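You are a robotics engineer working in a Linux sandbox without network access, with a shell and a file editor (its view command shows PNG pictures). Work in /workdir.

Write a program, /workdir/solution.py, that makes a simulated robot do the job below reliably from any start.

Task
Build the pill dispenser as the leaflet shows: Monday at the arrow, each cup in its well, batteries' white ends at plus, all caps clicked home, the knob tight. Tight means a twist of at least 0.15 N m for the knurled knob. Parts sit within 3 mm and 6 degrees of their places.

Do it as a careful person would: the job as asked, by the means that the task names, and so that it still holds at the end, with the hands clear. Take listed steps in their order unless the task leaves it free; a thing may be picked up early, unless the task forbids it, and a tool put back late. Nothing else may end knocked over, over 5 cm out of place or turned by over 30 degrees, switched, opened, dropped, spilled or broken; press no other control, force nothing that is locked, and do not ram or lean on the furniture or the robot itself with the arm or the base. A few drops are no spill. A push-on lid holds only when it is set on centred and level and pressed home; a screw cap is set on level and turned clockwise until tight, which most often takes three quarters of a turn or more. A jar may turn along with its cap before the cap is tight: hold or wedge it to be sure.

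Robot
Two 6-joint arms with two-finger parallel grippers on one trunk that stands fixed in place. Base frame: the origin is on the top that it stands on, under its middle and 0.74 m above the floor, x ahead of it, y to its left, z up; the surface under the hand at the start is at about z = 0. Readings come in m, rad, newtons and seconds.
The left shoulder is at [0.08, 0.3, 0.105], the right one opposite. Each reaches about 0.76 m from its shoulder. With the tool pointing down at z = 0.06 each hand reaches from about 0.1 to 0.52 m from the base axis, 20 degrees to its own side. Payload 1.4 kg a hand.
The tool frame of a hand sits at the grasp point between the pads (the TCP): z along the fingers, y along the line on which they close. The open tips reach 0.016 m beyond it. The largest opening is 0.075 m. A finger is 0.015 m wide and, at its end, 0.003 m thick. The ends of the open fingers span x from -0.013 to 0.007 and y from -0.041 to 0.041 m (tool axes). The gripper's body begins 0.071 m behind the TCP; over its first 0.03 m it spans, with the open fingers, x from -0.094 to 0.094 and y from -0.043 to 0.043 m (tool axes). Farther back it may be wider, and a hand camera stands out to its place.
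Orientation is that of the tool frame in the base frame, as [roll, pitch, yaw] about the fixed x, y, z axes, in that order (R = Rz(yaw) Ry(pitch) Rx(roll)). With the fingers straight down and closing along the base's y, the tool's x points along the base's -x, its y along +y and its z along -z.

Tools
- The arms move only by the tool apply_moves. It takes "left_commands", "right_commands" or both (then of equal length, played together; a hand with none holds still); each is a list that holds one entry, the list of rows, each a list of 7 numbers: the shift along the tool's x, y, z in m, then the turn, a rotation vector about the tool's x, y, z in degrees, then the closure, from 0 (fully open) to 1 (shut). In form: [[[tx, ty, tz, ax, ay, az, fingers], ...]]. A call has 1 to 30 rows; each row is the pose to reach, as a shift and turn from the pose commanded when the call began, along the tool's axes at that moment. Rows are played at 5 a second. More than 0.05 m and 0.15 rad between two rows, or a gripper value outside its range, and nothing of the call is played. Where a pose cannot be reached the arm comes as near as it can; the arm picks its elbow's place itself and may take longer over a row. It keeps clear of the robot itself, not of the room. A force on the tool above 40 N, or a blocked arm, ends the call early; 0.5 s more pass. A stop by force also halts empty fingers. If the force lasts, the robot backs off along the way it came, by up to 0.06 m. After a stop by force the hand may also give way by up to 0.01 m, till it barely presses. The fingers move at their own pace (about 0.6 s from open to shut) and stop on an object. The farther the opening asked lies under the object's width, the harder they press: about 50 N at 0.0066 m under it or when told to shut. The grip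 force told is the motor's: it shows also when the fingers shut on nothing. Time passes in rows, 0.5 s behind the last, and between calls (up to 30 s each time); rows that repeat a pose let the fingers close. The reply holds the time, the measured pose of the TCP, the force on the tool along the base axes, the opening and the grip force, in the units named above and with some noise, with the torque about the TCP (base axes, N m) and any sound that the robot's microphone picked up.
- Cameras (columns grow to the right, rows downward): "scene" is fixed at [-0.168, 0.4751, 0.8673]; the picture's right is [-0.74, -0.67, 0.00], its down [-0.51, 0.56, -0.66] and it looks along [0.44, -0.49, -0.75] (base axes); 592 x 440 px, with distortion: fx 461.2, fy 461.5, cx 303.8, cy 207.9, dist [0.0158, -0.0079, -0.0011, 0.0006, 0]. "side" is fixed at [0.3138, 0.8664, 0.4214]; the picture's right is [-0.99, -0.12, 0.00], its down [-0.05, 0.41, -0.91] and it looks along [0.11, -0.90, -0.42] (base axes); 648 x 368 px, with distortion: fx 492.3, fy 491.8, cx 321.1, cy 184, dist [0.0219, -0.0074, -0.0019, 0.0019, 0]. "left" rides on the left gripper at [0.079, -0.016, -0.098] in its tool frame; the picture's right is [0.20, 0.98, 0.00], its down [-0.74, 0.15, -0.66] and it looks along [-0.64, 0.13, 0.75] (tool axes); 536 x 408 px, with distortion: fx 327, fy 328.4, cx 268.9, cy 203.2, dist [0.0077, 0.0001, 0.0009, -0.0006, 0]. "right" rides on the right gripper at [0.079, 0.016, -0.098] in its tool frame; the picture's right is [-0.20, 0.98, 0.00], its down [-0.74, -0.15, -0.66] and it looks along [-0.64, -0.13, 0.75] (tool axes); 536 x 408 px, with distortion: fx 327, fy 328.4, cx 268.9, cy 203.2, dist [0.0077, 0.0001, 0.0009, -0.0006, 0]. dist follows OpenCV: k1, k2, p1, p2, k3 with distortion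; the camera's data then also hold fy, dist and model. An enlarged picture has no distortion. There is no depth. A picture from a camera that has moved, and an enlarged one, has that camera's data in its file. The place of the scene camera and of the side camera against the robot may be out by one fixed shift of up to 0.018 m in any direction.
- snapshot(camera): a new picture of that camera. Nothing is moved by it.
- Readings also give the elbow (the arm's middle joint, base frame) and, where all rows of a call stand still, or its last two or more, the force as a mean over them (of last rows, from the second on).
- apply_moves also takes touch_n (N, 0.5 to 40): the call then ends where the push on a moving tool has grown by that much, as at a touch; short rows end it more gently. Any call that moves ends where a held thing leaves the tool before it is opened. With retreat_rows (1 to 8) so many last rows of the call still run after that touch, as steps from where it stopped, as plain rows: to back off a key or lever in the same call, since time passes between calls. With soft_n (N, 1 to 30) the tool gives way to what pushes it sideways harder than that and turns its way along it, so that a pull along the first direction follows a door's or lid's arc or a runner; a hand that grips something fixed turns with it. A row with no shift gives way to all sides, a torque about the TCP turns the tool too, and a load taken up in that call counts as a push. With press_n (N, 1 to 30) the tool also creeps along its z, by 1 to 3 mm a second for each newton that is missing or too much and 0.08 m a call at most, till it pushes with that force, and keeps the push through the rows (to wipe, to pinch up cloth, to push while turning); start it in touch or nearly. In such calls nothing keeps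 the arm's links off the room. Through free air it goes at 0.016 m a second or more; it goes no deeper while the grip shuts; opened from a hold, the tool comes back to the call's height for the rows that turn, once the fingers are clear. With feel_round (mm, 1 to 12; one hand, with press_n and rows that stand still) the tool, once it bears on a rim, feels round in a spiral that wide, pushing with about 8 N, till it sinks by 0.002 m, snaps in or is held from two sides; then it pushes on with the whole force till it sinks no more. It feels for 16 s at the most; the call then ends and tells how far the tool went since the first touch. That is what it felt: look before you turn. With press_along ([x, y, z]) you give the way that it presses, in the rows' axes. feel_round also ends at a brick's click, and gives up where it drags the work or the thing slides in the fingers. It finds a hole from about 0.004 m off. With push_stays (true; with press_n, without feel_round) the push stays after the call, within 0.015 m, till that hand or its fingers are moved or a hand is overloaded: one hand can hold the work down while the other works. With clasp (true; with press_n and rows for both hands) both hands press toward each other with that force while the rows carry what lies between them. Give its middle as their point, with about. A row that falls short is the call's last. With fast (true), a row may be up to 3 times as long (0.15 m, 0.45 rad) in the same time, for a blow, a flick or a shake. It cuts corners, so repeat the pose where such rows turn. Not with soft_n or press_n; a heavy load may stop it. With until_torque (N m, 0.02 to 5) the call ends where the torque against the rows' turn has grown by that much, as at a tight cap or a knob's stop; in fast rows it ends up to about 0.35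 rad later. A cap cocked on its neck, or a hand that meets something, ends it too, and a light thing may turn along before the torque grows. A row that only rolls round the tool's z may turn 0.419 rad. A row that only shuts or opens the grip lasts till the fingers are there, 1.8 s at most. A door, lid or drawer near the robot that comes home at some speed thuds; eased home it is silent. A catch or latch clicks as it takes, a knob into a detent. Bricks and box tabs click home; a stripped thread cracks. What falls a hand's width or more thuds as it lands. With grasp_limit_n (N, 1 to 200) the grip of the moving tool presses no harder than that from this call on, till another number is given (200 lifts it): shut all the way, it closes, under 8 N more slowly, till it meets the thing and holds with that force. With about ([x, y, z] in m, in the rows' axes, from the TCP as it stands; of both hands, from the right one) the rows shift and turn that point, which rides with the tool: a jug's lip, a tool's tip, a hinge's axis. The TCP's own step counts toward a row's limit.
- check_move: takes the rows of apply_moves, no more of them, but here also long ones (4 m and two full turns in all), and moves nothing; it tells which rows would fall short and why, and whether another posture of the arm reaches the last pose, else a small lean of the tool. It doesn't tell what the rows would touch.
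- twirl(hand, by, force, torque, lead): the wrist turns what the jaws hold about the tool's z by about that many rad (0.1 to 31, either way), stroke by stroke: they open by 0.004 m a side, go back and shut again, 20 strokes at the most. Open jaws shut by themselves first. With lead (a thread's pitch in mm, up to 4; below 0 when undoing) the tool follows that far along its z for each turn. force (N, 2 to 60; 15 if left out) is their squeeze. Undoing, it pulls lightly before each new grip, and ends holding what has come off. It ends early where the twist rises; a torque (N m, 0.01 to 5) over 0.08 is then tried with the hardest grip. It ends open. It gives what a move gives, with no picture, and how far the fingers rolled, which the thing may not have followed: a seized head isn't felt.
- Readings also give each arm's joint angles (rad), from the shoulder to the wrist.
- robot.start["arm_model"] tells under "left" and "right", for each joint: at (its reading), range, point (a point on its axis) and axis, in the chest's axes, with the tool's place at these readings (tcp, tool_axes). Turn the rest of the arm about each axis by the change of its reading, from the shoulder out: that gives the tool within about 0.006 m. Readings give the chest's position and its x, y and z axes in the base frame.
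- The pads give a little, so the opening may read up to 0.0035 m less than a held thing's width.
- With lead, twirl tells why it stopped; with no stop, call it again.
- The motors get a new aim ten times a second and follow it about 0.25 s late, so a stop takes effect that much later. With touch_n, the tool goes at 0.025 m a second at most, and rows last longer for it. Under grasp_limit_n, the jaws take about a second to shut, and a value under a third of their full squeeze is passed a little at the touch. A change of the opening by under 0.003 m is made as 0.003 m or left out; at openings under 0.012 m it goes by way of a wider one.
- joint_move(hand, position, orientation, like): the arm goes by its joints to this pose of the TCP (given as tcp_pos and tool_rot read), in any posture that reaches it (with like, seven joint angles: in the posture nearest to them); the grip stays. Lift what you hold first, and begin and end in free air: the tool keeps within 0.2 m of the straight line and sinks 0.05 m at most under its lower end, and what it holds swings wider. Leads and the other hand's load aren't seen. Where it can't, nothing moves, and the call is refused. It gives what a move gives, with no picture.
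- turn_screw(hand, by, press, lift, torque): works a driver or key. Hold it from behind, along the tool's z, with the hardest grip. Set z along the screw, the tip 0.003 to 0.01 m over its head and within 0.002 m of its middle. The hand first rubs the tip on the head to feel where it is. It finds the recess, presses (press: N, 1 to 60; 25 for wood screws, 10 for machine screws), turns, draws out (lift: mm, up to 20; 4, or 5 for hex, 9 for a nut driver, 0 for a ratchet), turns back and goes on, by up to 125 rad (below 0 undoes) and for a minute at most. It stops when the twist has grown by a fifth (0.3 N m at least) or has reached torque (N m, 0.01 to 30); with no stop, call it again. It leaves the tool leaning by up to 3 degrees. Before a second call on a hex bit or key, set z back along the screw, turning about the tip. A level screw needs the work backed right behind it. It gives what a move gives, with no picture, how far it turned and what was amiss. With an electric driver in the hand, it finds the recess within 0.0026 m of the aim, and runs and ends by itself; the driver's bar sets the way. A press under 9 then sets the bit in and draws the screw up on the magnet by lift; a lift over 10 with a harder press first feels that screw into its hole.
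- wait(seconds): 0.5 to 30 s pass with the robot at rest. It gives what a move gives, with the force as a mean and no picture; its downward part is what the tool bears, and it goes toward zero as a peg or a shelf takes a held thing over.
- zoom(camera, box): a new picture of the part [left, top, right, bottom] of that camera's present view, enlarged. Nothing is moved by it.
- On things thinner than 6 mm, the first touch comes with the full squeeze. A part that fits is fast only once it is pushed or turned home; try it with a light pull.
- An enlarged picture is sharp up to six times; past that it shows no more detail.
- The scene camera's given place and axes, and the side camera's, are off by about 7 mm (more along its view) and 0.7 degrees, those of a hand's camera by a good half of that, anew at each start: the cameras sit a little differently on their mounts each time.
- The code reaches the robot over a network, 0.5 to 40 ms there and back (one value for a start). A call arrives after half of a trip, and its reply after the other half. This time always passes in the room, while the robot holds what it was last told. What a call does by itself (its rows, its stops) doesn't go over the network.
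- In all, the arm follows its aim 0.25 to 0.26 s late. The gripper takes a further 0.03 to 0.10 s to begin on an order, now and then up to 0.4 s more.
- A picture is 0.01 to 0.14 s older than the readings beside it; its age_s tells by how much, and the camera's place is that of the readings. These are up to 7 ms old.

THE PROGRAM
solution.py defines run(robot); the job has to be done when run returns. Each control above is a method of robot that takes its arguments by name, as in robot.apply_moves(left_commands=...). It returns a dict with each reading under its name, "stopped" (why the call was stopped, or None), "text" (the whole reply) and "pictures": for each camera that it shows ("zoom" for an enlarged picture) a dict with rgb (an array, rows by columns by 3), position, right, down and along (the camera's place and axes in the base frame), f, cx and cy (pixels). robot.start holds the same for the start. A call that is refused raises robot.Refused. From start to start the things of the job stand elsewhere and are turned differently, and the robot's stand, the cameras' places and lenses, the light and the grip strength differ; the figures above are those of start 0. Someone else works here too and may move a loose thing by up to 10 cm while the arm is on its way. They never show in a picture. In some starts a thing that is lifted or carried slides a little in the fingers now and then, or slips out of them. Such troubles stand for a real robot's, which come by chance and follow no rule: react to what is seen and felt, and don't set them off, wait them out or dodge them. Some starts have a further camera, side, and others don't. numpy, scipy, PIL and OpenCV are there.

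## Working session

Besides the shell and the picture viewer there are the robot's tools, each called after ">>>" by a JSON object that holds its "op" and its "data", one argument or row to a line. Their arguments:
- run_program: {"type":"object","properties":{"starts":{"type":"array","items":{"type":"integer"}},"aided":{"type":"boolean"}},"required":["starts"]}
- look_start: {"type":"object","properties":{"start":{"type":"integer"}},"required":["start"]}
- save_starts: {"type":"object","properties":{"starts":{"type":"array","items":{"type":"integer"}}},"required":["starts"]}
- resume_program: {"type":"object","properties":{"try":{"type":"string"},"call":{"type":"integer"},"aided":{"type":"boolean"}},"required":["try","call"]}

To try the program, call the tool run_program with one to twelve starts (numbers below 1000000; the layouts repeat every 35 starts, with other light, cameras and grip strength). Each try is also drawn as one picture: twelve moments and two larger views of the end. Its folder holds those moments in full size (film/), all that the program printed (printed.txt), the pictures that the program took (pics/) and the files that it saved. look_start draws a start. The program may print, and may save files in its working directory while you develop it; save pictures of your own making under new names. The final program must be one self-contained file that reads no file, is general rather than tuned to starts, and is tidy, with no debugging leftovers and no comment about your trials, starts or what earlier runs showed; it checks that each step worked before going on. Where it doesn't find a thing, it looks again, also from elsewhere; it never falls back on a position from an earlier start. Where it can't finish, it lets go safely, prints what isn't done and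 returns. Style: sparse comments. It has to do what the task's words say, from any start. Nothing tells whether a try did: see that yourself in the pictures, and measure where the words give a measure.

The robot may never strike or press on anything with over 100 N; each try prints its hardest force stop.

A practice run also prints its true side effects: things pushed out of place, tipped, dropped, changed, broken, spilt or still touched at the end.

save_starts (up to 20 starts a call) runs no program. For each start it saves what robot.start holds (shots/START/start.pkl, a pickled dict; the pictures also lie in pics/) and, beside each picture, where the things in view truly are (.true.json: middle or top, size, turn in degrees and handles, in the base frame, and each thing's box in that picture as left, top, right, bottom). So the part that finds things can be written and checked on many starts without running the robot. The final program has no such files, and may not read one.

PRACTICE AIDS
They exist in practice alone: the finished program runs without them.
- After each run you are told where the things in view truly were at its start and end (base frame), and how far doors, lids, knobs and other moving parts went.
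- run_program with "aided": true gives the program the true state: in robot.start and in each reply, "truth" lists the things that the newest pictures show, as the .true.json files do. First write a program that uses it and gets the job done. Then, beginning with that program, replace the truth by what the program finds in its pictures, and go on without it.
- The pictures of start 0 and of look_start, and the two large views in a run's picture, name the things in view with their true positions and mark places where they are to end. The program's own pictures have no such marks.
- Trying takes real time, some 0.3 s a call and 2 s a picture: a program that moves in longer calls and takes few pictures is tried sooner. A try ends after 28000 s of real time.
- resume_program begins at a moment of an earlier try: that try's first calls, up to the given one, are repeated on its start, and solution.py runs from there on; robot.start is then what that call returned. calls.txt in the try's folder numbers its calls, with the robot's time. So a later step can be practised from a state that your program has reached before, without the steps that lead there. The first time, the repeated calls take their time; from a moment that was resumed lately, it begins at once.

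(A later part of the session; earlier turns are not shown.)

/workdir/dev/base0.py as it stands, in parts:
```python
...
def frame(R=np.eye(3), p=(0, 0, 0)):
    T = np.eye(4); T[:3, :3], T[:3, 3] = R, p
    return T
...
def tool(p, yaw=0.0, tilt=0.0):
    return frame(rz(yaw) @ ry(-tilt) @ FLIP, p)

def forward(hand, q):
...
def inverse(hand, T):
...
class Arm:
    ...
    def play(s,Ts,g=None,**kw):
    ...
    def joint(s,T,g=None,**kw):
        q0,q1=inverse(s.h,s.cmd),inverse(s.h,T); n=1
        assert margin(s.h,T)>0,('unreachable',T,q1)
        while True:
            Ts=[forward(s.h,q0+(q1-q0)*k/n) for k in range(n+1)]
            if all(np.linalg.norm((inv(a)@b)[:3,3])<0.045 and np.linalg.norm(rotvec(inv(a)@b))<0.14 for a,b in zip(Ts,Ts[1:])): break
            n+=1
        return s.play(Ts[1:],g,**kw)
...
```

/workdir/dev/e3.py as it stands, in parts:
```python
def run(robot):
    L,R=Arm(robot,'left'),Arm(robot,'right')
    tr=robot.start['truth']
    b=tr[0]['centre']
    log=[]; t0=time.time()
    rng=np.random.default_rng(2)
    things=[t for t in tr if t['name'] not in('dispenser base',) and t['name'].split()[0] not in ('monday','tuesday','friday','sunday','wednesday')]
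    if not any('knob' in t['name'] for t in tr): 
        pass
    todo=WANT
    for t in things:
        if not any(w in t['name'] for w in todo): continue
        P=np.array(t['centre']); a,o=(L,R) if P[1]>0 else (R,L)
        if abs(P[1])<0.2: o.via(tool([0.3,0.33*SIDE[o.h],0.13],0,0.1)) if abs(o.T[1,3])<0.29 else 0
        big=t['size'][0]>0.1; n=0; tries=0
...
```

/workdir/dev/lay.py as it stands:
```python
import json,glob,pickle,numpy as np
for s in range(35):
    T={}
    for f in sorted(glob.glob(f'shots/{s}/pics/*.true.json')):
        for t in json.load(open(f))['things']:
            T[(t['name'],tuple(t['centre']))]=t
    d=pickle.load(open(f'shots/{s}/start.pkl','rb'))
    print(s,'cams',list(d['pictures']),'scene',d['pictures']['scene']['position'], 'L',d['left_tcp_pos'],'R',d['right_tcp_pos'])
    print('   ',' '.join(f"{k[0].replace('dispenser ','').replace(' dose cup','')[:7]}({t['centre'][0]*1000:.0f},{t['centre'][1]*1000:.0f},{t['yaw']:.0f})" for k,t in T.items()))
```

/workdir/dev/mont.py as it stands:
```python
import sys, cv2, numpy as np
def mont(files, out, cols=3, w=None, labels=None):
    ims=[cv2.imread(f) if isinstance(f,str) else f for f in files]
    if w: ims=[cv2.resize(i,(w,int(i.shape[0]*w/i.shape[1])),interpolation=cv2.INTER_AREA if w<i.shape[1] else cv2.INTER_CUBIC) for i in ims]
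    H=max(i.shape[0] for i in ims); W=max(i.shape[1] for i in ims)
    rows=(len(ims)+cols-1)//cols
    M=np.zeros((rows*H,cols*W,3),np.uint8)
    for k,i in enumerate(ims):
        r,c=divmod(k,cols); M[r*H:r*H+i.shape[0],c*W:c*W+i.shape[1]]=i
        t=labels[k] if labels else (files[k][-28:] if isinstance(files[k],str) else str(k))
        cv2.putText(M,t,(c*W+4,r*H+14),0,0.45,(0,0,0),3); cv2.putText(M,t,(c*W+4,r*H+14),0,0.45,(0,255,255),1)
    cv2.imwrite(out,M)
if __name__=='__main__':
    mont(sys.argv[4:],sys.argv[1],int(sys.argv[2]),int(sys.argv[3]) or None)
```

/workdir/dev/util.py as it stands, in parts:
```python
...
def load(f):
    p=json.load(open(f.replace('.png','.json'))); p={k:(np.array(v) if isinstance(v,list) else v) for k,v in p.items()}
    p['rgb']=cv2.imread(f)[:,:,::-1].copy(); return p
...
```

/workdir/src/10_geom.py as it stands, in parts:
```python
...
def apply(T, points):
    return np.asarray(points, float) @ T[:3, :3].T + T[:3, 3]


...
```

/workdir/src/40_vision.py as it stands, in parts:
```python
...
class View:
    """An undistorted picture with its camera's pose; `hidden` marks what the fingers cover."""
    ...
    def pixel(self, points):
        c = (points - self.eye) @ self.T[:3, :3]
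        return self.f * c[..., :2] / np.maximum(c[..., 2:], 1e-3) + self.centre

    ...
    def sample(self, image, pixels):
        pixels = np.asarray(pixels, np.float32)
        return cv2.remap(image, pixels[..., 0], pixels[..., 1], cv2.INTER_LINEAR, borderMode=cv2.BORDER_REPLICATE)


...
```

View /workdir/v/a.png

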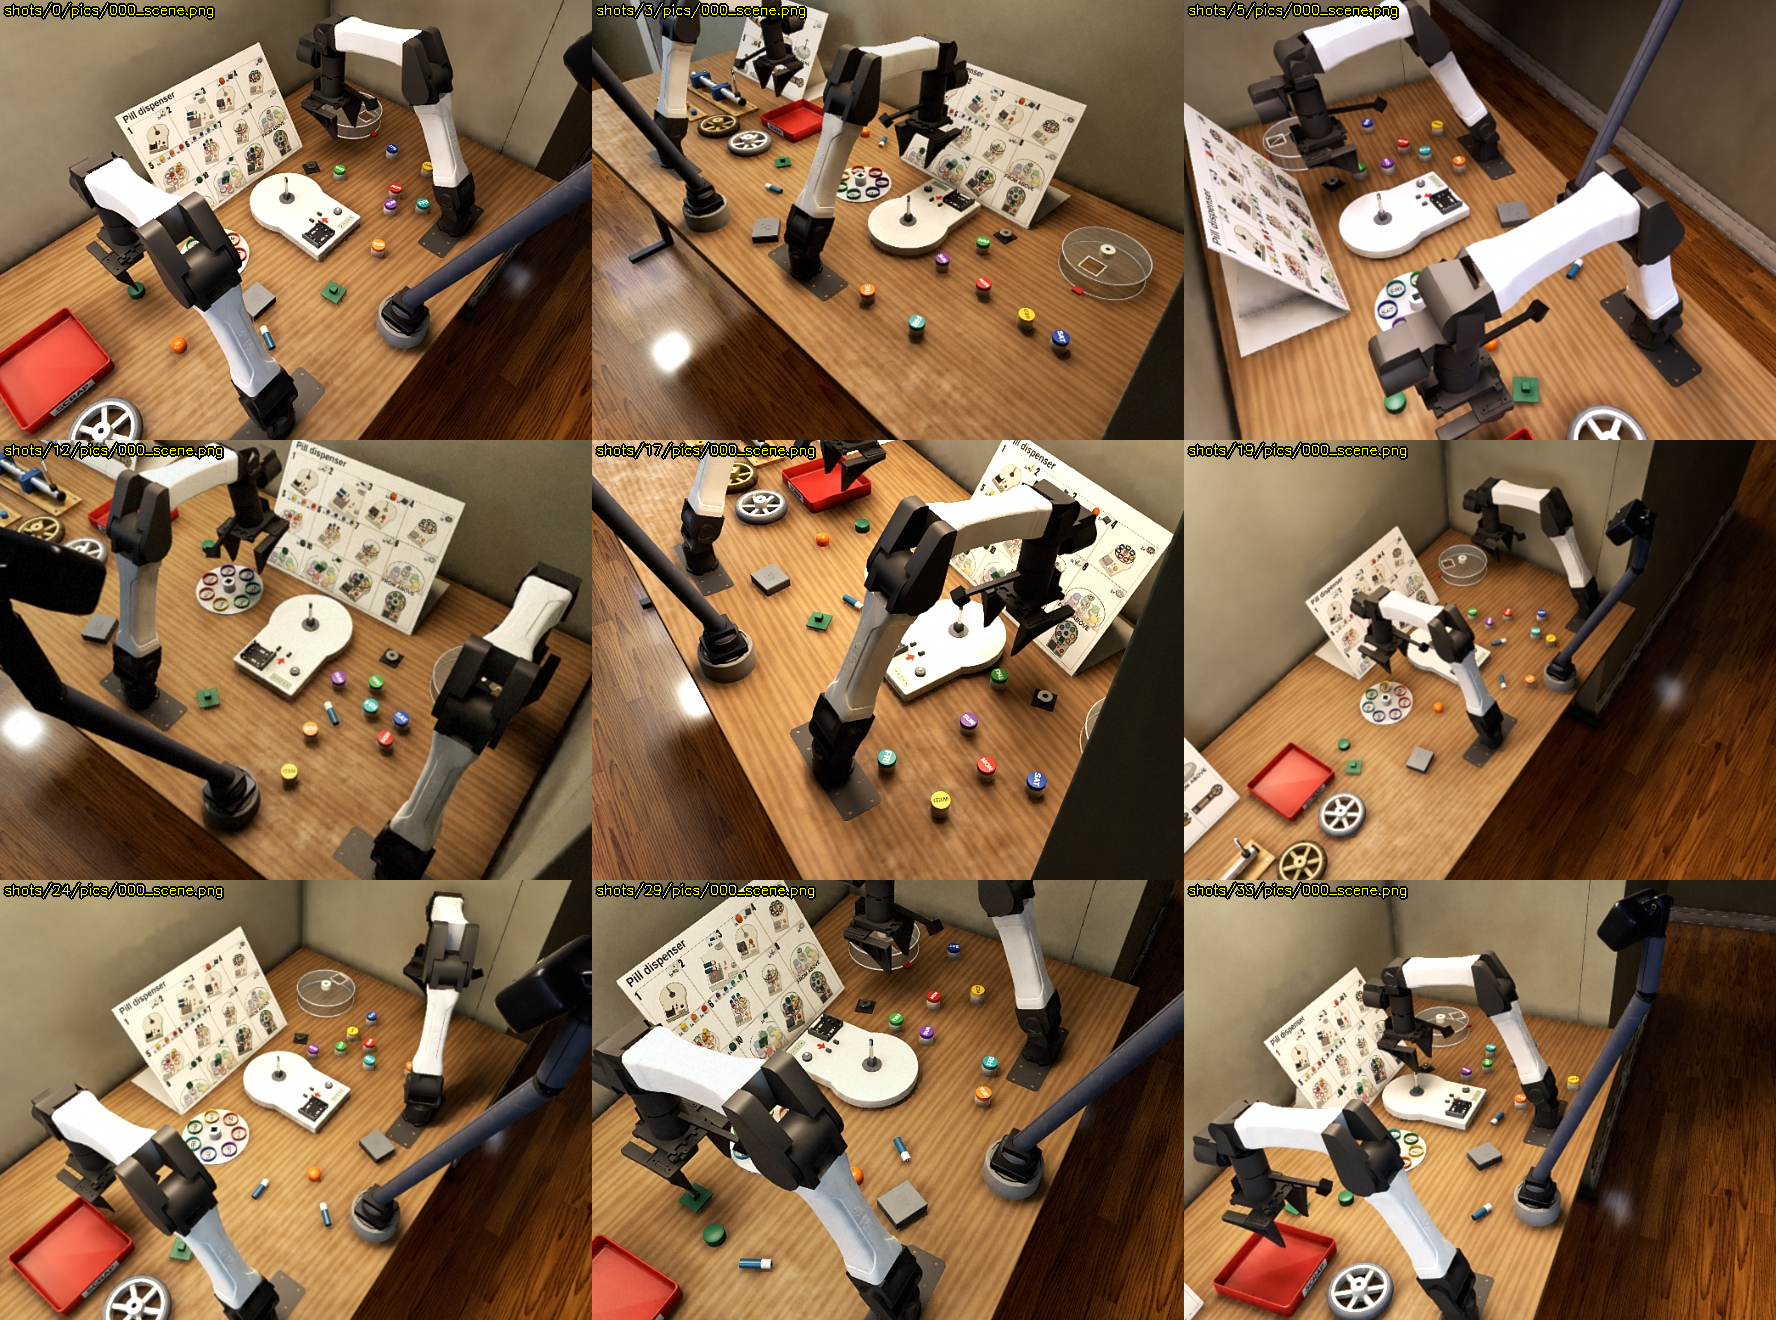

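```bash
cd /workdir; cat dev/util.py; python3 dev/lay.py | tail -30 | head -30 | grep -v "^ " | cut -c1-150 | tail -15; cat > dev/t.py <<'E'
exec(open('dev/lib.py').read())
ims=[]
for s in (0,3,12,19,24,29,33,18):
    d=pickle.load(open(f'shots/{s}/start.pkl','rb')); p=d['pictures']['scene']
    tr=json.load(open(f'shots/{s}/pics/000_scene.true.json'))
    tr=tr if isinstance(tr,list) else tr.get('things',tr)
    b=[t for t in tr if t['name']=='dispenser base'][0]['centre']
    v=View(p); X,Y=np.meshgrid(np.arange(0.8,-0.15,-0.002),np.arange(b[1]+0.9,b[1]-0.7,-0.002),indexing='ij')
    im=v.sample(np.ascontiguousarray(v.rgb[:,:,::-1]),v.pixel(np.stack([X,Y,0*X],-1)))
    for x in np.arange(-0.1,0.8,0.1): r=int(round((0.8-x)/0.002)); im[r,::4]=(0,255,255); cv2.putText(im,'%.1f'%x,(2,r),0,0.4,(0,255,255))
    for y in np.arange(-0.6,0.9,0.1): c=int(round((0.9-y)/0.002)); im[::4,c]=(0,255,255); cv2.putText(im,'%.1f'%y,(c,470),0,0.4,(0,255,255))
    cv2.putText(im,'%d base %s'%(s,b[:2]),(100,20),0,0.5,(255,255,255)); ims.append(im)
mont(ims,'v/a.png',2)
E
python3 dev/t.py
```

```text
import json,cv2,numpy as np,pickle,glob
from scipy.spatial.transform import Rotation as Rot
np.set_printoptions(precision=4,suppress=True,linewidth=200)
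def load(f):
    p=json.load(open(f.replace('.png','.json'))); p={k:(np.array(v) if isinstance(v,list) else v) for k,v in p.items()}
    p['rgb']=cv2.imread(f)[:,:,::-1].copy(); return p
def grid(f,out,scale=2,step=50):
    im=cv2.imread(f); im=cv2.resize(im,None,fx=scale,fy=scale,interpolation=cv2.INTER_CUBIC)
    for x in range(0,im.shape[1]//scale,step):
        cv2.putText(im,str(x),(x*scale,10),0,0.35,(255,0,255),1)
        for y in range(0,im.shape[0]//scale,step): cv2.circle(im,(x*scale,y*scale),1,(255,0,255),-1)
    for y in range(0,im.shape[0]//scale,step): cv2.putText(im,str(y),(0,y*scale+4),0,0.35,(255,0,255),1)
    if out: cv2.imwrite(out,im)
    return im
def rect(p,z,x0,x1,y0,y1,res=0.00025,T=np.eye(4),step=10):
    xs=np.arange(x0,x1,res); ys=np.arange(y1,y0,-res); X,Y=np.meshgrid(xs,ys)
    W=np.stack([X,Y,np.full_like(X,z)],-1)@T[:3,:3].T+T[:3,3]
    c=(W-p['position'])@np.array([p['right'],p['down'],p['along']]).T
    u=p['f']*c[...,0]/c[...,2]+p['cx']; v=p.get('fy',p['f'])*c[...,1]/c[...,2]+p['cy']
    im=cv2.remap(p['rgb'][:,:,::-1],u.astype('f'),v.astype('f'),cv2.INTER_CUBIC).copy()
    for x in range(int(np.ceil(x0*1000/step))*step,int(x1*1000),step):
        U=int(round((x/1000-x0)/res)); cv2.putText(im,str(x),(U-12,12),0,0.35,(255,0,255),1)
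        for y in range(int(np.ceil(y0*1000/step))*step,int(y1*1000),step):
            V=int(round((y1-y/1000)/res)); cv2.drawMarker(im,(U,V),(255,0,255),0,3); cv2.putText(im,str(y),(0,V+4),0,0.35,(255,0,255),1)
    return im
20 cams ['scene', 'right', 'left', 'side'] scene [-0.2142  0.5137  0.8855] L [0.3943, 0.2957, 0.1167] R [0.3978, -0.2962, 0.1205]
21 cams ['scene', 'right', 'left', 'side'] scene [-0.0931 -0.7057  1.0372] L [0.3969, 0.2959, 0.1259] R [0.3992, -0.296, 0.1276]
22 cams ['scene', 'right', 'left', 'side'] scene [-0.3442 -0.6475  0.6732] L [0.3973, 0.2953, 0.1151] R [0.3975, -0.2961, 0.1207]
23 cams ['scene', 'right', 'left', 'side'] scene [-0.137   0.5825  0.8164] L [0.3934, 0.296, 0.1161] R [0.3976, -0.2962, 0.1209]
24 cams ['scene', 'right', 'left', 'side'] scene [-0.144   0.4525  0.9592] L [0.3948, 0.2962, 0.1178] R [0.1892, -0.6284, 0.1201]
25 cams ['scene', 'right', 'left', 'side'] scene [-0.3265  0.8942  1.1787] L [0.3983, 0.296, 0.1146] R [0.3976, -0.2958, 0.1205]
26 cams ['scene', 'right', 'left', 'side'] scene [0.0478 0.5067 0.9496] L [0.397, 0.2954, 0.1161] R [0.3968, -0.2957, 0.1218]
27 cams ['scene', 'right', 'left', 'side'] scene [-0.2402  0.6167  1.2851] L [0.3966, 0.2955, 0.1156] R [0.3976, -0.2961, 0.1203]
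28 cams ['scene', 'right', 'left', 'side'] scene [-0.5572 -0.6672  1.0118] L [0.3974, 0.2957, 0.1186] R [0.3965, -0.2963, 0.124]
29 cams ['scene', 'right', 'left', 'side'] scene [-0.0929  0.5583  0.8728] L [0.3969, 0.2959, 0.1152] R [0.3975, -0.2963, 0.121]
30 cams ['scene', 'right', 'left', 'side'] scene [-0.411  -0.85    0.6869] L [0.3966, 0.2957, 0.1152] R [0.3977, -0.2959, 0.1207]
31 cams ['scene', 'right', 'left', 'side'] scene [-0.2218  0.6471  1.2987] L [0.3958, 0.296, 0.1153] R [0.3977, -0.296, 0.121]
32 cams ['scene', 'right', 'left', 'side'] scene [-0.1315  0.5383  0.9965] L [0.3959, 0.2957, 0.1159] R [0.3953, -0.2956, 0.122]
33 cams ['scene', 'right', 'left', 'side'] scene [-0.2184  0.899   1.0092] L [0.3977, 0.2957, 0.1149] R [0.3977, -0.2958, 0.1207]
34 cams ['scene', 'right', 'left', 'side'] scene [-0.301   0.7923  1.1871] L [0.3983, 0.2958, 0.1199] R [0.3971, -0.2961, 0.1205]
```

View /workdir/v/a.png

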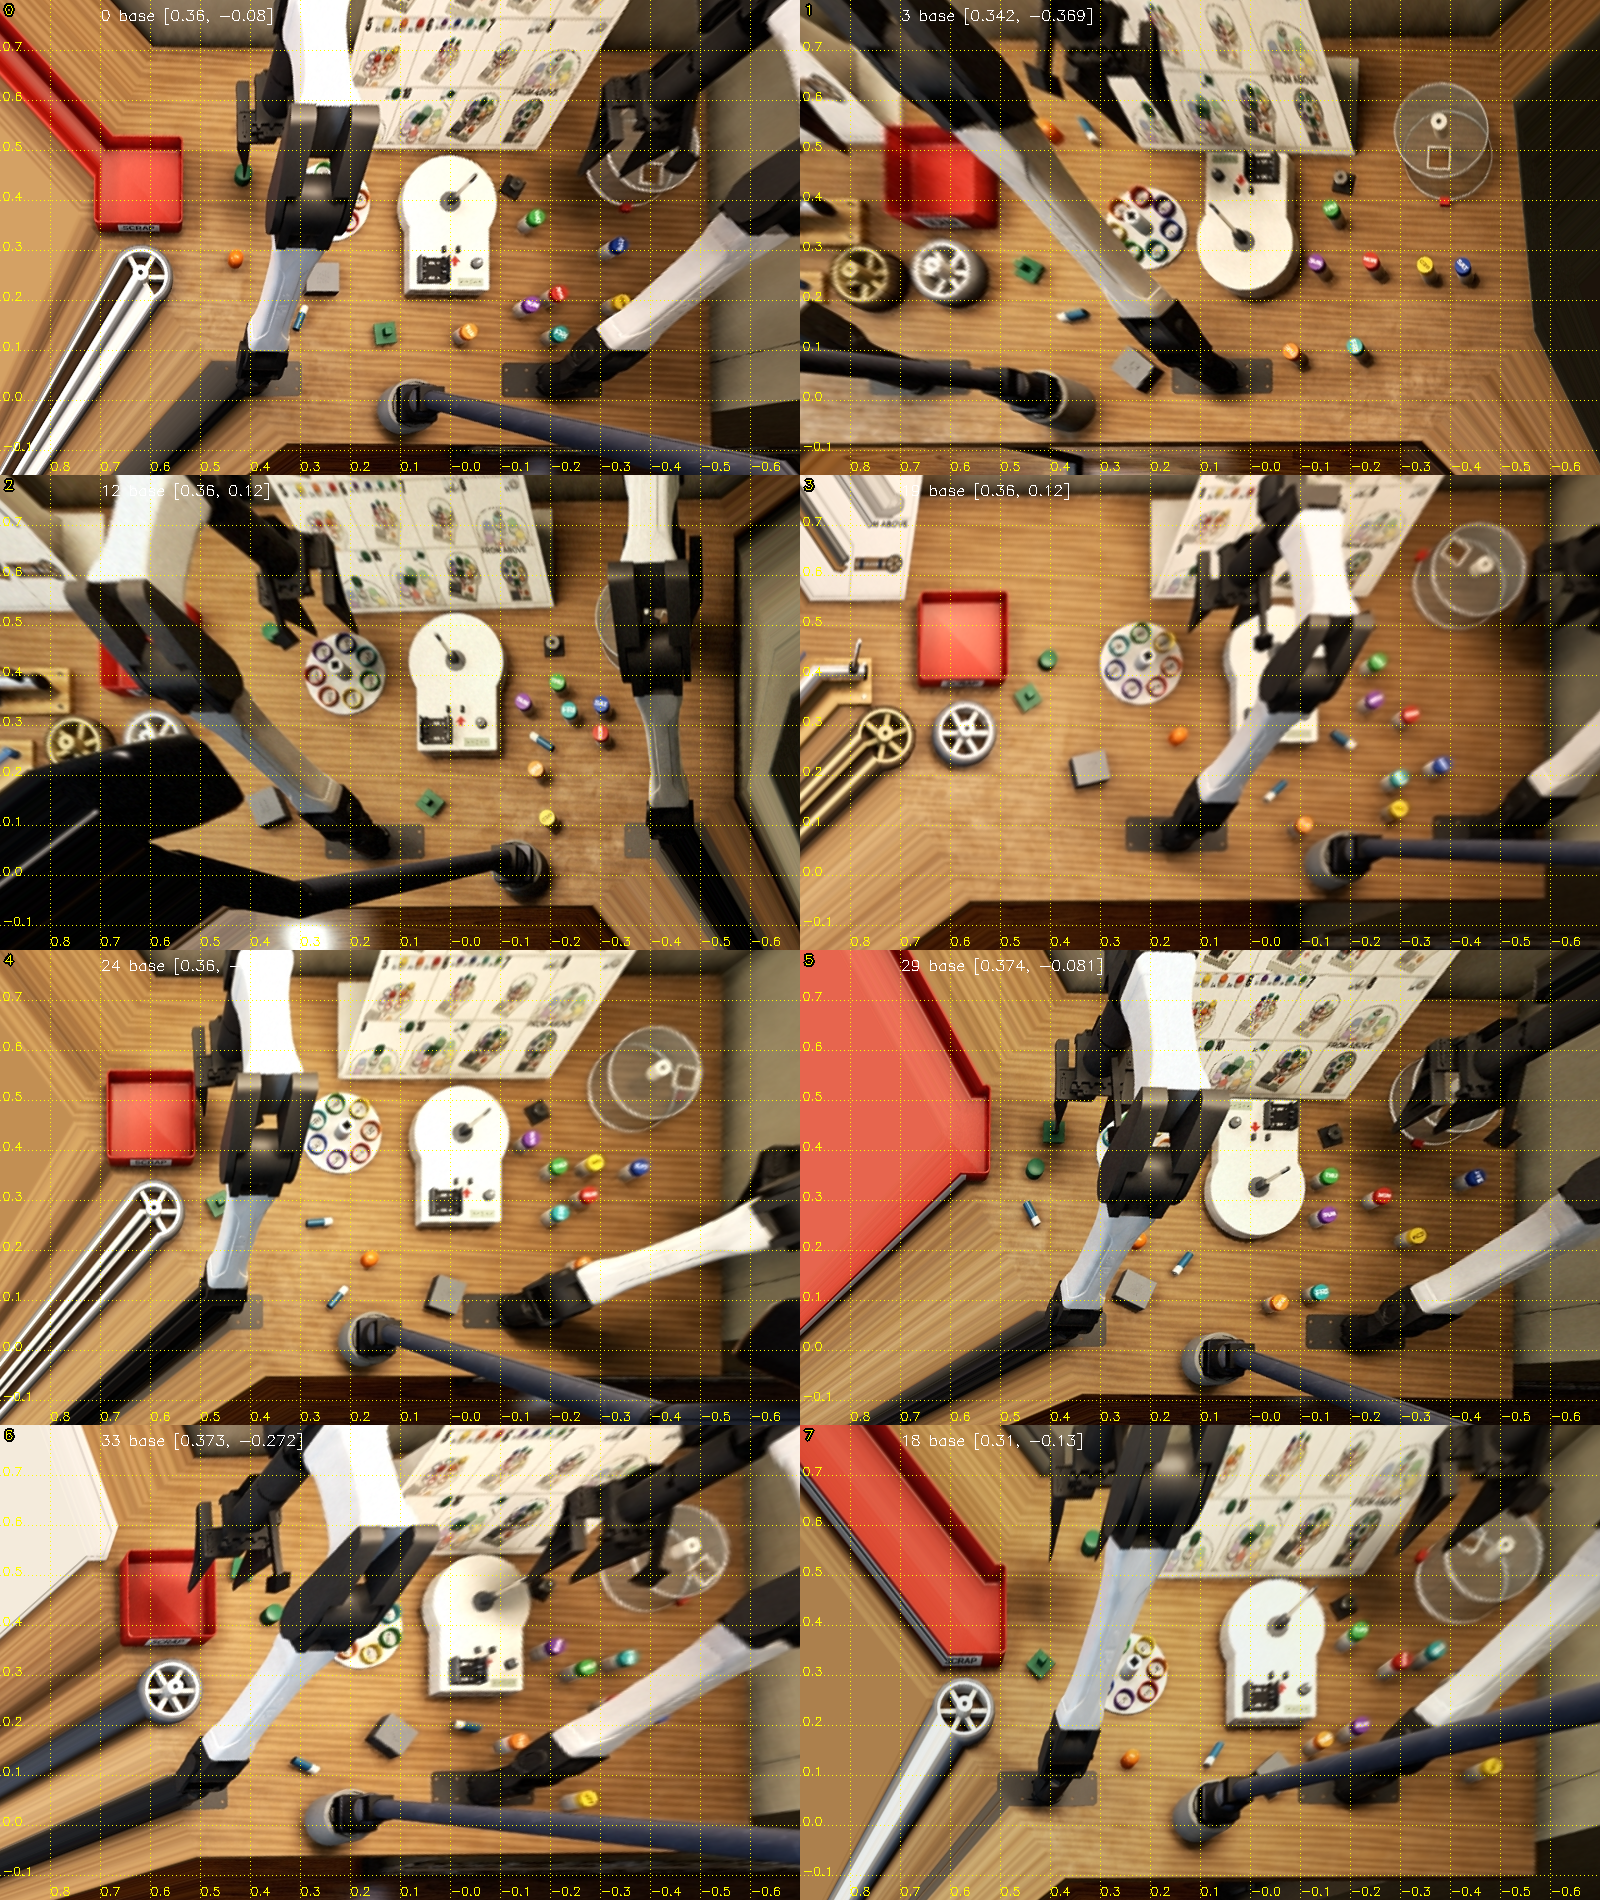

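```bash
cd /workdir; cat > dev/t.py <<'E'
exec(open('dev/lib.py').read())
ims=[]
for run in (17,):
  D=pickle.load(open(f'runs/007_start{run}/log.pkl','rb'))
  for T,gap,ps in D['grip']:
    v=View(ps[0]); im=v.rgb[:,:,::-1].copy(); im=(255*(im/255.)**0.5).astype(np.uint8)
    d=T[:3,:3].T@v.T[:3,2]; print(d,gap)
    for z in range(-220,21,20):
      for a in range(-120,121,20):
        p=v.pixel(apply(T,np.array([a,0,z] if abs(d[1])>abs(d[0]) else [0,a,z])*MM)); cv2.drawMarker(im,tuple(np.round(p).astype(int)),(0,255,255) if a and z%100 else (0,0,255),0,4)
    ims.append(im)
mont([ims[i] for i in (0,1,2,3,4,5)],'v/a.png',2,w=800)
E
python3 dev/t.py
```

```text
[-0.572  -0.6695  0.474 ] 0.075
[-0.5715 -0.6709  0.4726] 0.0221
[-0.6774  0.5705  0.4645] 0.0745
[-0.6753  0.5727  0.4647] 0.0225
[ 0.6707 -0.5771  0.466 ] 0.0748
[ 0.6713 -0.5764  0.466 ] 0.0225
```

View /workdir/v/a.png

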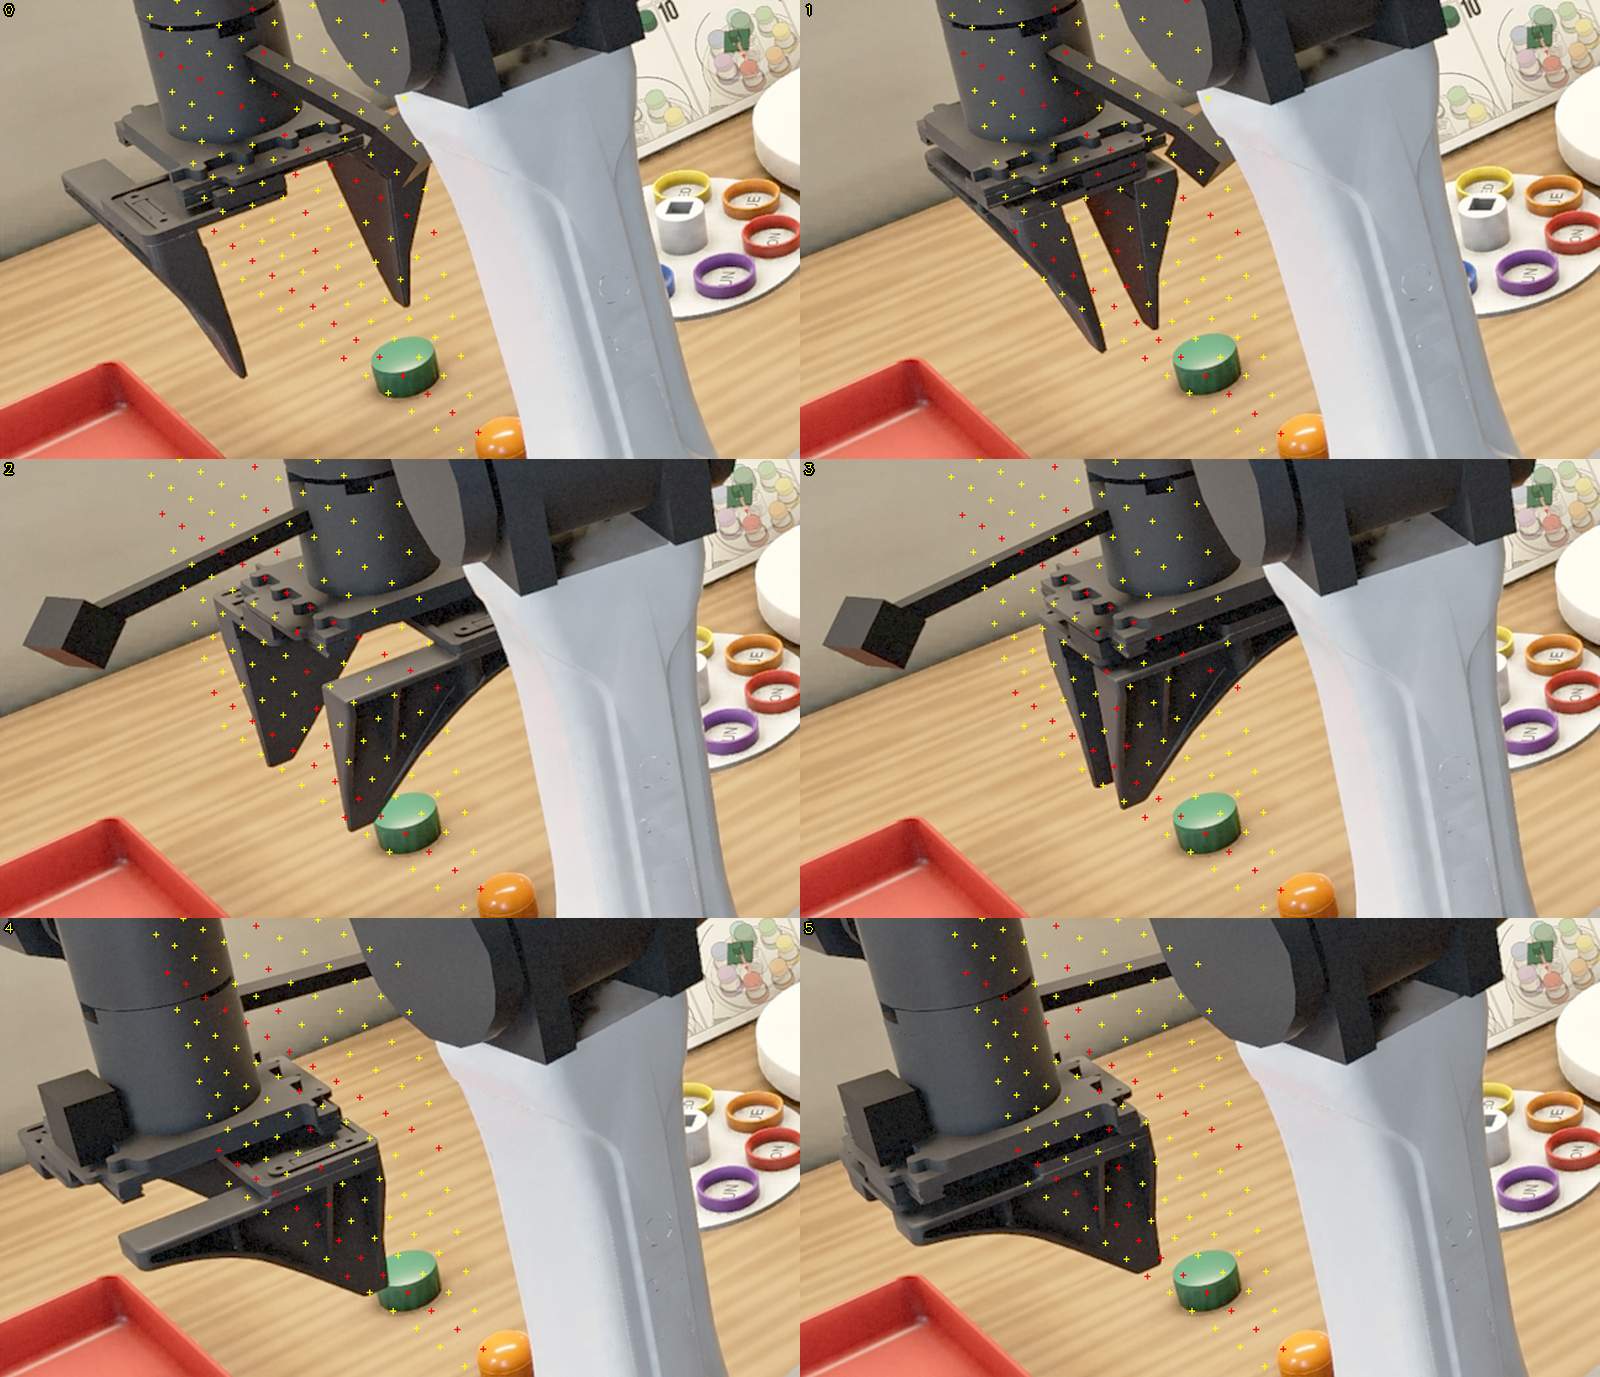

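```bash
cd /workdir; cat > dev/e4.py <<'E'
def run(robot):
    a=Arm(robot,'left'); log=[]
    def go(q,hold=0,tag=''):
        T=forward(a.h,q); r=a.play([T]*(1+hold)); log.append(dict(tag=tag,t=r['t'],cmd=q.copy(),q=inverse(a.h,a.T),qr=a.q,F=a.F,tq=r['left_torque'],T=a.T))
    for P,yaw,tilt in (([0.36,0.25,0.11],0,0.1),([0.22,0.2,0.09],0.8,0.0)):
        a.joint(tool(P,yaw,tilt)); q=inverse(a.h,a.cmd)
        go(q,0,'start')
        for d in [0.002]*8+[-0.002]*14+[0.006]*5+[-0.006]*5:
            q=q+d*np.array([1,1,1,1.5,1.5,1.5]); go(q,0,'step')
        for k in range(3): go(q,4,'hold')
        for d in (0.02,-0.02,0.04,-0.04):
            q=q+d; go(q,0,'big'); go(q,0,'hold')
        for amp in (0.012,0.02):
            T=[forward(a.h,q+amp*(-0.75)**k) for k in range(10) for _ in range(2)]
            a.play(T); go(q,0,'dither')
    a.joint(tool([0.3,0.3,0.06],0,0.0),g=1)
    pickle.dump(log,open('log.pkl','wb'))
E
cat dev/base0.py dev/e4.py > solution.py
```

```text
(no output)
```

>>> {"op": "run_program", "data": {
  "starts": [24,12]
}}

```text
start 24: the program ran to its end; ended at 97 s after 99 calls; force stops 0; side effects: none; picture: runs/008_start24/film.png
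truly, at the start (base frame, m): dispenser base middle [0.36, -0.18, 0.05], turned -90.0 degrees; monday dose cup middle [0.278, -0.426, 0.016], turned 95.0 degrees; tuesday dose cup middle [0.143, -0.417, 0.016], turned -151.0 degrees; wednesday dose cup middle [0.341, -0.437, 0.016], turned 107.0 degrees; thursday dose cup middle [0.334, -0.367, 0.016], turned -72.0 degrees; friday dose cup middle [0.243, -0.37, 0.016], turned -1.0 degrees; saturday dose cup middle [0.332, -0.525, 0.016], turned -103.0 degrees; sunday dose cup middle [0.387, -0.314, 0.016], turned 7.0 degrees; cup wheel middle [0.415, 0.045, 0.015], turned -50.0 degrees; dispenser cover middle [0.503, -0.544, 0.029], turned -12.0 degrees; cover washer middle [0.456, -0.347, 0.013], turned -62.0 degrees; dispenser battery middle [0.236, 0.09, 0.007], turned -86.0 degrees; dispenser battery middle [0.087, 0.054, 0.007], turned -41.0 degrees; battery hatch middle [0.088, -0.158, 0.011], turned -19.0 degrees; alarm lens middle [0.162, -0.009, 0.012], turned 93.0 degrees; window lid middle [0.273, 0.289, 0.012], turned 116.0 degrees
truly, at the end (base frame, m): dispenser base middle [0.36, -0.18, 0.05], turned -90.0 degrees; monday dose cup middle [0.278, -0.426, 0.016], turned 95.0 degrees; tuesday dose cup middle [0.143, -0.417, 0.016], turned -151.0 degrees; wednesday dose cup middle [0.341, -0.437, 0.016], turned 107.0 degrees; thursday dose cup middle [0.334, -0.367, 0.016], turned -72.0 degrees; friday dose cup middle [0.243, -0.37, 0.016], turned -1.0 degrees; saturday dose cup middle [0.332, -0.525, 0.016], turned -103.0 degrees; sunday dose cup middle [0.387, -0.314, 0.016], turned 7.0 degrees; cup wheel middle [0.415, 0.045, 0.015], turned -50.0 degrees; dispenser cover middle [0.503, -0.544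, 0.029], turned -12.0 degrees; cover washer middle [0.456, -0.347, 0.013], turned -62.0 degrees; dispenser battery middle [0.236, 0.09, 0.007], turned -86.0 degrees; dispenser battery middle [0.087, 0.054, 0.007], turned -41.0 degrees; battery hatch middle [0.088, -0.158, 0.011], turned -19.0 degrees; alarm lens middle [0.162, -0.009, 0.012], turned 93.0 degrees; window lid middle [0.273, 0.289, 0.012], turned 116.0 degrees

start 12: the program ran to its end; ended at 94 s after 99 calls; force stops 0; side effects: none; picture: runs/008_start12/film.png
truly, at the start (base frame, m): dispenser base middle [0.36, 0.12, 0.05], turned -90.0 degrees; monday dose cup middle [0.257, -0.16, 0.016], turned 179.0 degrees; tuesday dose cup middle [0.189, -0.035, 0.016], turned 132.0 degrees; wednesday dose cup middle [0.095, -0.056, 0.016], turned 127.0 degrees; thursday dose cup middle [0.356, -0.078, 0.016], turned -105.0 degrees; friday dose cup middle [0.302, -0.1, 0.016], turned -92.0 degrees; saturday dose cup middle [0.313, -0.162, 0.016], turned -101.0 degrees; sunday dose cup middle [0.319, -0.011, 0.016], turned -120.0 degrees; cup wheel middle [0.393, 0.354, 0.015], turned -173.0 degrees; dispenser cover middle [0.467, -0.248, 0.029], turned -21.0 degrees; cover washer middle [0.444, -0.064, 0.013], turned -88.0 degrees; dispenser battery middle [0.253, -0.04, 0.007], turned 56.0 degrees; dispenser battery middle [0.298, 0.535, 0.007], turned 42.0 degrees; battery hatch middle [0.125, 0.503, 0.011], turned 22.0 degrees; alarm lens middle [0.156, 0.392, 0.012], turned 89.0 degrees; window lid middle [0.134, 0.184, 0.012], turned 52.0 degrees
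truly, at the end (base frame, m): dispenser base middle [0.36, 0.12, 0.05], turned -90.0 degrees; monday dose cup middle [0.257, -0.16, 0.016], turned 179.0 degrees; tuesday dose cup middle [0.189, -0.035, 0.016], turned 132.0 degrees; wednesday dose cup middle [0.095, -0.056, 0.016], turned 127.0 degrees; thursday dose cup middle [0.356, -0.078, 0.016], turned -105.0 degrees; friday dose cup middle [0.302, -0.1, 0.016], turned -92.0 degrees; saturday dose cup middle [0.313, -0.162, 0.016], turned -101.0 degrees; sunday dose cup middle [0.319, -0.011, 0.016], turned -120.0 degrees; cup wheel middle [0.393, 0.354, 0.015], turned -173.0 degrees; dispenser cover middle [0.467, -0.248, 0.029], turned -21.0 degrees; cover washer middle [0.444, -0.064, 0.013], turned -88.0 degrees; dispenser battery middle [0.253, -0.04, 0.007], turned 56.0 degrees; dispenser battery middle [0.298, 0.535, 0.007], turned 42.0 degrees; battery hatch middle [0.125, 0.503, 0.011], turned 22.0 degrees; alarm lens middle [0.156, 0.392, 0.012], turned 89.0 degrees; window lid middle [0.134, 0.184, 0.012], turned 52.0 degrees
```

```bash
cd /workdir; python3 -c "import matplotlib; print(matplotlib.__version__)"; cat > dev/t.py <<'E'
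import pickle,numpy as np
np.set_printoptions(precision=1,suppress=True,linewidth=200)
A=pickle.load(open('runs/008_start24/log.pkl','rb')); B=pickle.load(open('runs/008_start12/log.pkl','rb'))
for i,(l,m) in enumerate(zip(A,B)):
    if i<48 or l['tag'] in('big','dither'): print('%-6s'%l['tag'],(l['cmd']-A[0 if i<48 else 48]['cmd'])[0].round(4)*1000,(l['cmd']-l['q'])*1000,(m['cmd']-m['q'])*1000,l['F'])
E
python3 dev/t.py
```

```text
start  0.0 [  4.2 -13.2  19.9 -11.2  10.1   7.7] [  0.6 -15.4  11.4  -6.3   5.8   6.1] [3.2 0.5 1.2]
step   2.0 [  4.4 -10.7  11.5  -6.6   5.6   3.6] [  2.5 -10.    6.3  -1.5   9.    8.9] [3.4 0.  0.5]
step   4.0 [ 3.1 -5.9  6.6 -7.4  3.5  5.4] [ 2.5 -5.   3.   2.2  2.4  5.9] [ 2.7  1.  -0.1]
step   6.0 [ 3.4 -3.9  5.9 -1.6  6.4  7.8] [ 2.7 -2.4  2.5  4.   4.3  1.9] [ 3.  -0.4  0.7]
step   8.0 [ 4.4 -1.3  6.9 -1.8  6.3  2.5] [ 4.2 -2.2  3.9  5.1  6.1  6.3] [ 2.4 -0.1  0.1]
step   10.0 [ 1.8 -1.   8.1 -1.7  1.   4.8] [0.1 0.7 2.1 6.6 0.5 6.4] [-1.5  0.4  0.4]
step   12.0 [3.8 2.5 6.5 1.4 4.3 7.8] [ 3.9  1.5 -1.4  7.3  4.7  5.9] [3.  0.3 1.4]
step   14.0 [ 5.   1.4  9.  -3.9  3.7  4.9] [ 4.8  5.4 -2.8  8.7  7.1  7.7] [2.7 0.1 2. ]
step   16.0 [6.7 3.2 3.9 1.1 5.5 7.5] [4.8 4.  0.1 1.  5.8 3.6] [-1.2  2.3  0.9]
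step   14.0 [ 3.   1.7  1.8 -2.2  2.5  3.8] [ 2.8  2.  -2.2 -1.6  2.8  0.6] [-0.8  1.   0.1]
step   12.0 [ 0.5 -1.6  0.9 -5.1 -0.6  0.4] [ 1.  -1.  -3.3 -3.6 -0.4 -2.2] [-2.3  2.  -1.9]
step   10.0 [ 0.3 -2.3 -2.  -3.1 -2.4 -1.8] [ 2.  -2.7 -5.5 -2.1 -0.9 -1.1] [-0.1  0.1 -1.3]
step   8.0 [-0.4 -5.2 -1.1 -6.2 -5.8 -5.5] [-0.5 -5.6 -4.7 -5.9 -3.1 -4.6] [-2.5 -1.  -2.8]
step   6.0 [-2.  -6.4 -3.8 -5.8 -6.  -3. ] [-1.8 -6.4 -6.3 -7.8 -3.2 -2.8] [-4.4  0.  -3.5]
step   4.0 [-3.3 -7.3 -2.  -7.4 -8.1 -7.2] [-2.6 -6.6 -9.2 -0.5 -5.9 -4.5] [-1.2  0.9 -1.4]
step   2.0 [ -4.4 -10.7  -0.8  -8.6  -8.2  -5.4] [ -5.4 -10.3  -4.   -6.   -9.4  -8.4] [ 1.5  0.2 -1.5]
step   0.0 [ -1.9 -11.8  -2.7  -7.2  -2.8  -5.8] [ -2.  -10.1  -6.9  -2.8  -3.8  -2.6] [ 1.6 -1.5  0.1]
step   -2.0 [-3.1 -7.7 -4.2 -0.2 -3.8 -2.6] [-3.8 -8.9 -7.1 -0.8 -7.3 -4.4] [ 3.7 -0.8  0.2]
step   -4.0 [-1.9 -9.2 -6.5 -4.3 -5.7 -6.5] [-0.7 -9.3 -7.6 -2.8 -3.5 -6.3] [-0.1 -1.  -0.5]
step   -6.0 [ -2.5 -10.3  -1.9  -6.3  -5.2  -3.9] [-2.9 -5.1 -8.2 -1.1 -6.  -5.2] [ 2.8 -1.3 -0.2]
step   -8.0 [ -0.3 -11.   -1.8  -4.4   0.   -3.6] [-3.5 -7.6 -9.3 -4.6 -8.6 -4.8] [ 2.4 -0.9 -0.3]
step   -10.0 [-4.  -9.5 -3.3 -5.4 -3.7 -5.2] [-4.3 -8.2 -6.  -4.6 -7.7 -5.5] [ 2.2 -0.6 -1. ]
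step   -12.0 [-5.6 -9.6 -3.6 -6.2 -8.5 -7.7] [-2.6 -6.3 -7.1 -1.9 -0.2 -1.7] [ 1.5 -0.7 -0.9]
step   -6.0 [-0.5 -3.   2.   2.5  0.4  0.3] [ 2.9 -0.8  0.1  1.9  5.2  5.7] [ 1.9 -1.1  0.5]
step   0.0 [3.5 3.8 0.2 8.7 4.5 7.2] [4.4 3.9 5.6 3.7 7.6 8.2] [1.6 0.  1.9]
step   6.0 [3.4 7.8 1.3 8.8 2.4 4.7] [ 0.9 10.6 -1.3  9.   4.6  7.4] [0.2 1.4 1.6]
step   12.0 [4.5 8.9 5.5 4.5 1.6 3.6] [ 5.7 10.7  2.5  9.2  9.5  7.9] [0.8 0.8 2.1]
step   18.0 [2.6 4.2 9.4 2.8 3.1 7.4] [ 4.6 10.5  6.3  5.2  7.1  6.5] [1.7 0.3 1.2]
step   12.0 [-1.  -0.8  2.6  1.2 -2.2 -2.1] [-0.2  3.2 -2.1 -3.7  0.7 -3.3] [ 1.4 -0.5  1.8]
step   6.0 [-6.1 -7.5 -3.2 -1.5 -7.7 -5.1] [-4.4 -0.6 -9.  -4.1 -4.5 -5.4] [-0.2  0.3 -1. ]
step   0.0 [ -6.6 -11.5  -5.7  -3.5  -2.8  -3.2] [-4.7 -6.2 -9.6 -3.3 -5.2 -5.4] [ 0.7  0.2 -2.4]
step   -6.0 [-10.6  -7.7 -10.7  -3.5  -8.6 -12. ] [-4.8 -7.4 -8.9 -6.4 -6.7 -4.3] [-3.1 -1.7 -2.1]
step   -12.0 [-7.7 -8.5 -7.  -3.8 -7.6 -8.8] [-2.4 -6.6 -6.9 -5.7 -6.1 -4.6] [ 1.  -0.6 -1.3]
hold   -12.0 [-7.7 -8.5 -7.  -3.8 -7.6 -8.8] [-2.2 -7.3 -5.6 -6.2 -5.8 -2.3] [ 1.5 -1.  -1.7]
hold   -12.0 [-7.7 -8.8 -6.1 -4.3 -7.6 -8.8] [-2.2 -7.7 -5.1 -6.3 -5.8 -2.3] [ 1.5 -1.  -0.9]
hold   -12.0 [-7.3 -9.1 -5.4 -4.8 -7.6 -8.4] [-2.2 -7.7 -4.7 -6.7 -5.8 -2.3] [ 0.4 -0.1 -1.3]
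big    8.0 [ 3.1 10.4  7.4 -0.8  1.8  4.6] [5.5 9.  3.5 3.6 2.3 8.1] [1.7 0.5 1.5]
hold   8.0 [ 2.7 10.8  7.  -0.8  1.8  4.3] [4.9 9.2 2.8 4.  2.2 7.4] [1.4 0.4 1.5]
big    -12.0 [ -5.8  -6.8 -12.3  -8.   -5.4  -8. ] [ -1.4  -7.5 -12.9  -1.9   0.3  -5.6] [ 2.4 -1.3 -1.5]
hold   -12.0 [ -5.5  -5.2 -11.6  -6.4  -5.9  -7.7] [ -1.1  -7.4 -13.   -1.9   0.3  -5.3] [-0.5 -1.1 -1.6]
big    28.0 [ 7.1 16.5  3.6  0.6  0.2  9. ] [ 2.  11.4  9.6  3.9  1.4  6. ] [-3.4  1.8 -0.5]
hold   28.0 [ 4.5 12.2  1.8 -1.3  1.4  6.3] [ 2.7 10.7  5.7  2.6  2.4  6.6] [-0.5  1.7  1.7]
big    -12.0 [ 0.7 -7.6 -3.4 -8.6 -1.3  1.5] [ -2.9 -15.   -2.  -11.4  -8.1  -7.2] [ 3.3 -1.3 -0.4]
hold   -12.0 [ 0.9 -6.4 -3.2 -8.1 -1.5  1.8] [ -2.6 -14.4  -1.9 -11.2  -8.2  -6.9] [ 0. -1. -1.]
dither -12.0 [-2.9 -2.1 -0.8  0.3 -2.7  0.2] [-0.   1.1 -2.6  0.2 -1.2 -1.9] [-0.5  0.  -0.5]
dither -12.0 [-2.3 -0.5  4.2 -3.1 -2.5 -2.1] [ 1.9  3.  -3.6  1.5  1.1  2.1] [ 0.6 -0.1 -0.2]
start  193.0 [ 4.5 -1.8  1.2 11.9  0.8  8.9] [  3.  -11.4   9.9   8.3   1.    9.4] [ 1.7 -0.3  1.7]
step   195.0 [4.8 0.7 0.6 3.4 4.2 4.2] [ 5.1 -1.6  3.4 12.1  4.  12.5] [-0.6  1.2  0. ]
big    4.0 [ 1.5 -3.3 15.1  0.2  1.5  2.9] [3.2 5.8 9.8 1.6 2.7 8.6] [3.3 0.8 2.3]
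big    -16.0 [-1.9 -9.5 -6.5 -1.9 -4.3  1.3] [-0.6 -6.1 -9.6 -9.4 -1.1 -0.4] [ 0.7 -1.5 -0.8]
big    24.0 [ 7.7  4.9  9.4  1.7  2.4 10.7] [3.1 9.9 6.6 2.1 1.6 6. ] [-0.7 -0.7  3.1]
big    -16.0 [-6.5 -3.  -5.4 -7.8 -8.2 -8.2] [ 0.1 -1.2 -6.3 -6.8 -2.8 -5.8] [-1.1 -1.2 -2.5]
dither -16.0 [-1.9  3.4  1.1 -3.2 -3.  -1.7] [ 0.2  1.5  2.4 -0.8 -2.   1.4] [ 0.6 -0.2 -0.5]
dither -16.0 [ 0.6 -3.1  2.8 -1.9 -0.2 -0.3] [ 0.5 -0.1  1.7 -1.2 -1.   1.6] [ 0.8 -1.7  0.2]Traceback (most recent call last):
  File "<string>", line 1, in <module>
    import matplotlib; print(matplotlib.__version__)
    ^^^^^^^^^^^^^^^^^
ModuleNotFoundError: No module named 'matplotlib'
```

```bash
cd /workdir; cat > dev/e4.py <<'E'
def run(robot):
    a=Arm(robot,'left')
    def err(T): return (a.T[:3,3]-T[:3,3])*1000
    T0=tool([0.38,0.2,0.1],0,0.1); a.joint(T0); q0=inverse(a.h,T0)
    def stats(name,E):
        E=np.array(E); print(name,'mean',E.mean(0).round(2),'std',E.std(0).round(2)); 
    rng=np.random.default_rng(0)
    def seq(name,f,n=8):
        for jitter in (0,1):
            E=[]
            for k in range(n):
                T=frame(p=rng.uniform(-0.002,0.002,3)*jitter)@T0
                a.play(f(T)); E.append(err(T))
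            stats(name+' jit%d'%jitter,E)
    J=lambda T,d:forward(a.h,inverse(a.h,T)+d)
    one=np.ones(6)
    seq('descent',lambda T:[frame(p=[0,0,z])@T for z in (0.015,0.015,0.01,0.005,0)])
    seq('all+ 20 fast',lambda T:[J(T,-0.02*one)]*2+[T])
    seq('all+ 20 slow',lambda T:[J(T,-0.02*one)]*2+[J(T,-d*one) for d in (0.015,0.01,0.005,0)])
    seq('dither2',lambda T:[J(T,0.014*(-0.75)**k*one) for k in range(8) for _ in range(2)]+[T],6)
    seq('dither1',lambda T:[J(T,0.025*(-0.8)**k*one) for k in range(10)]+[T],6)
E
cat dev/base0.py dev/e4.py > solution.py
```

```text
(no output)
```

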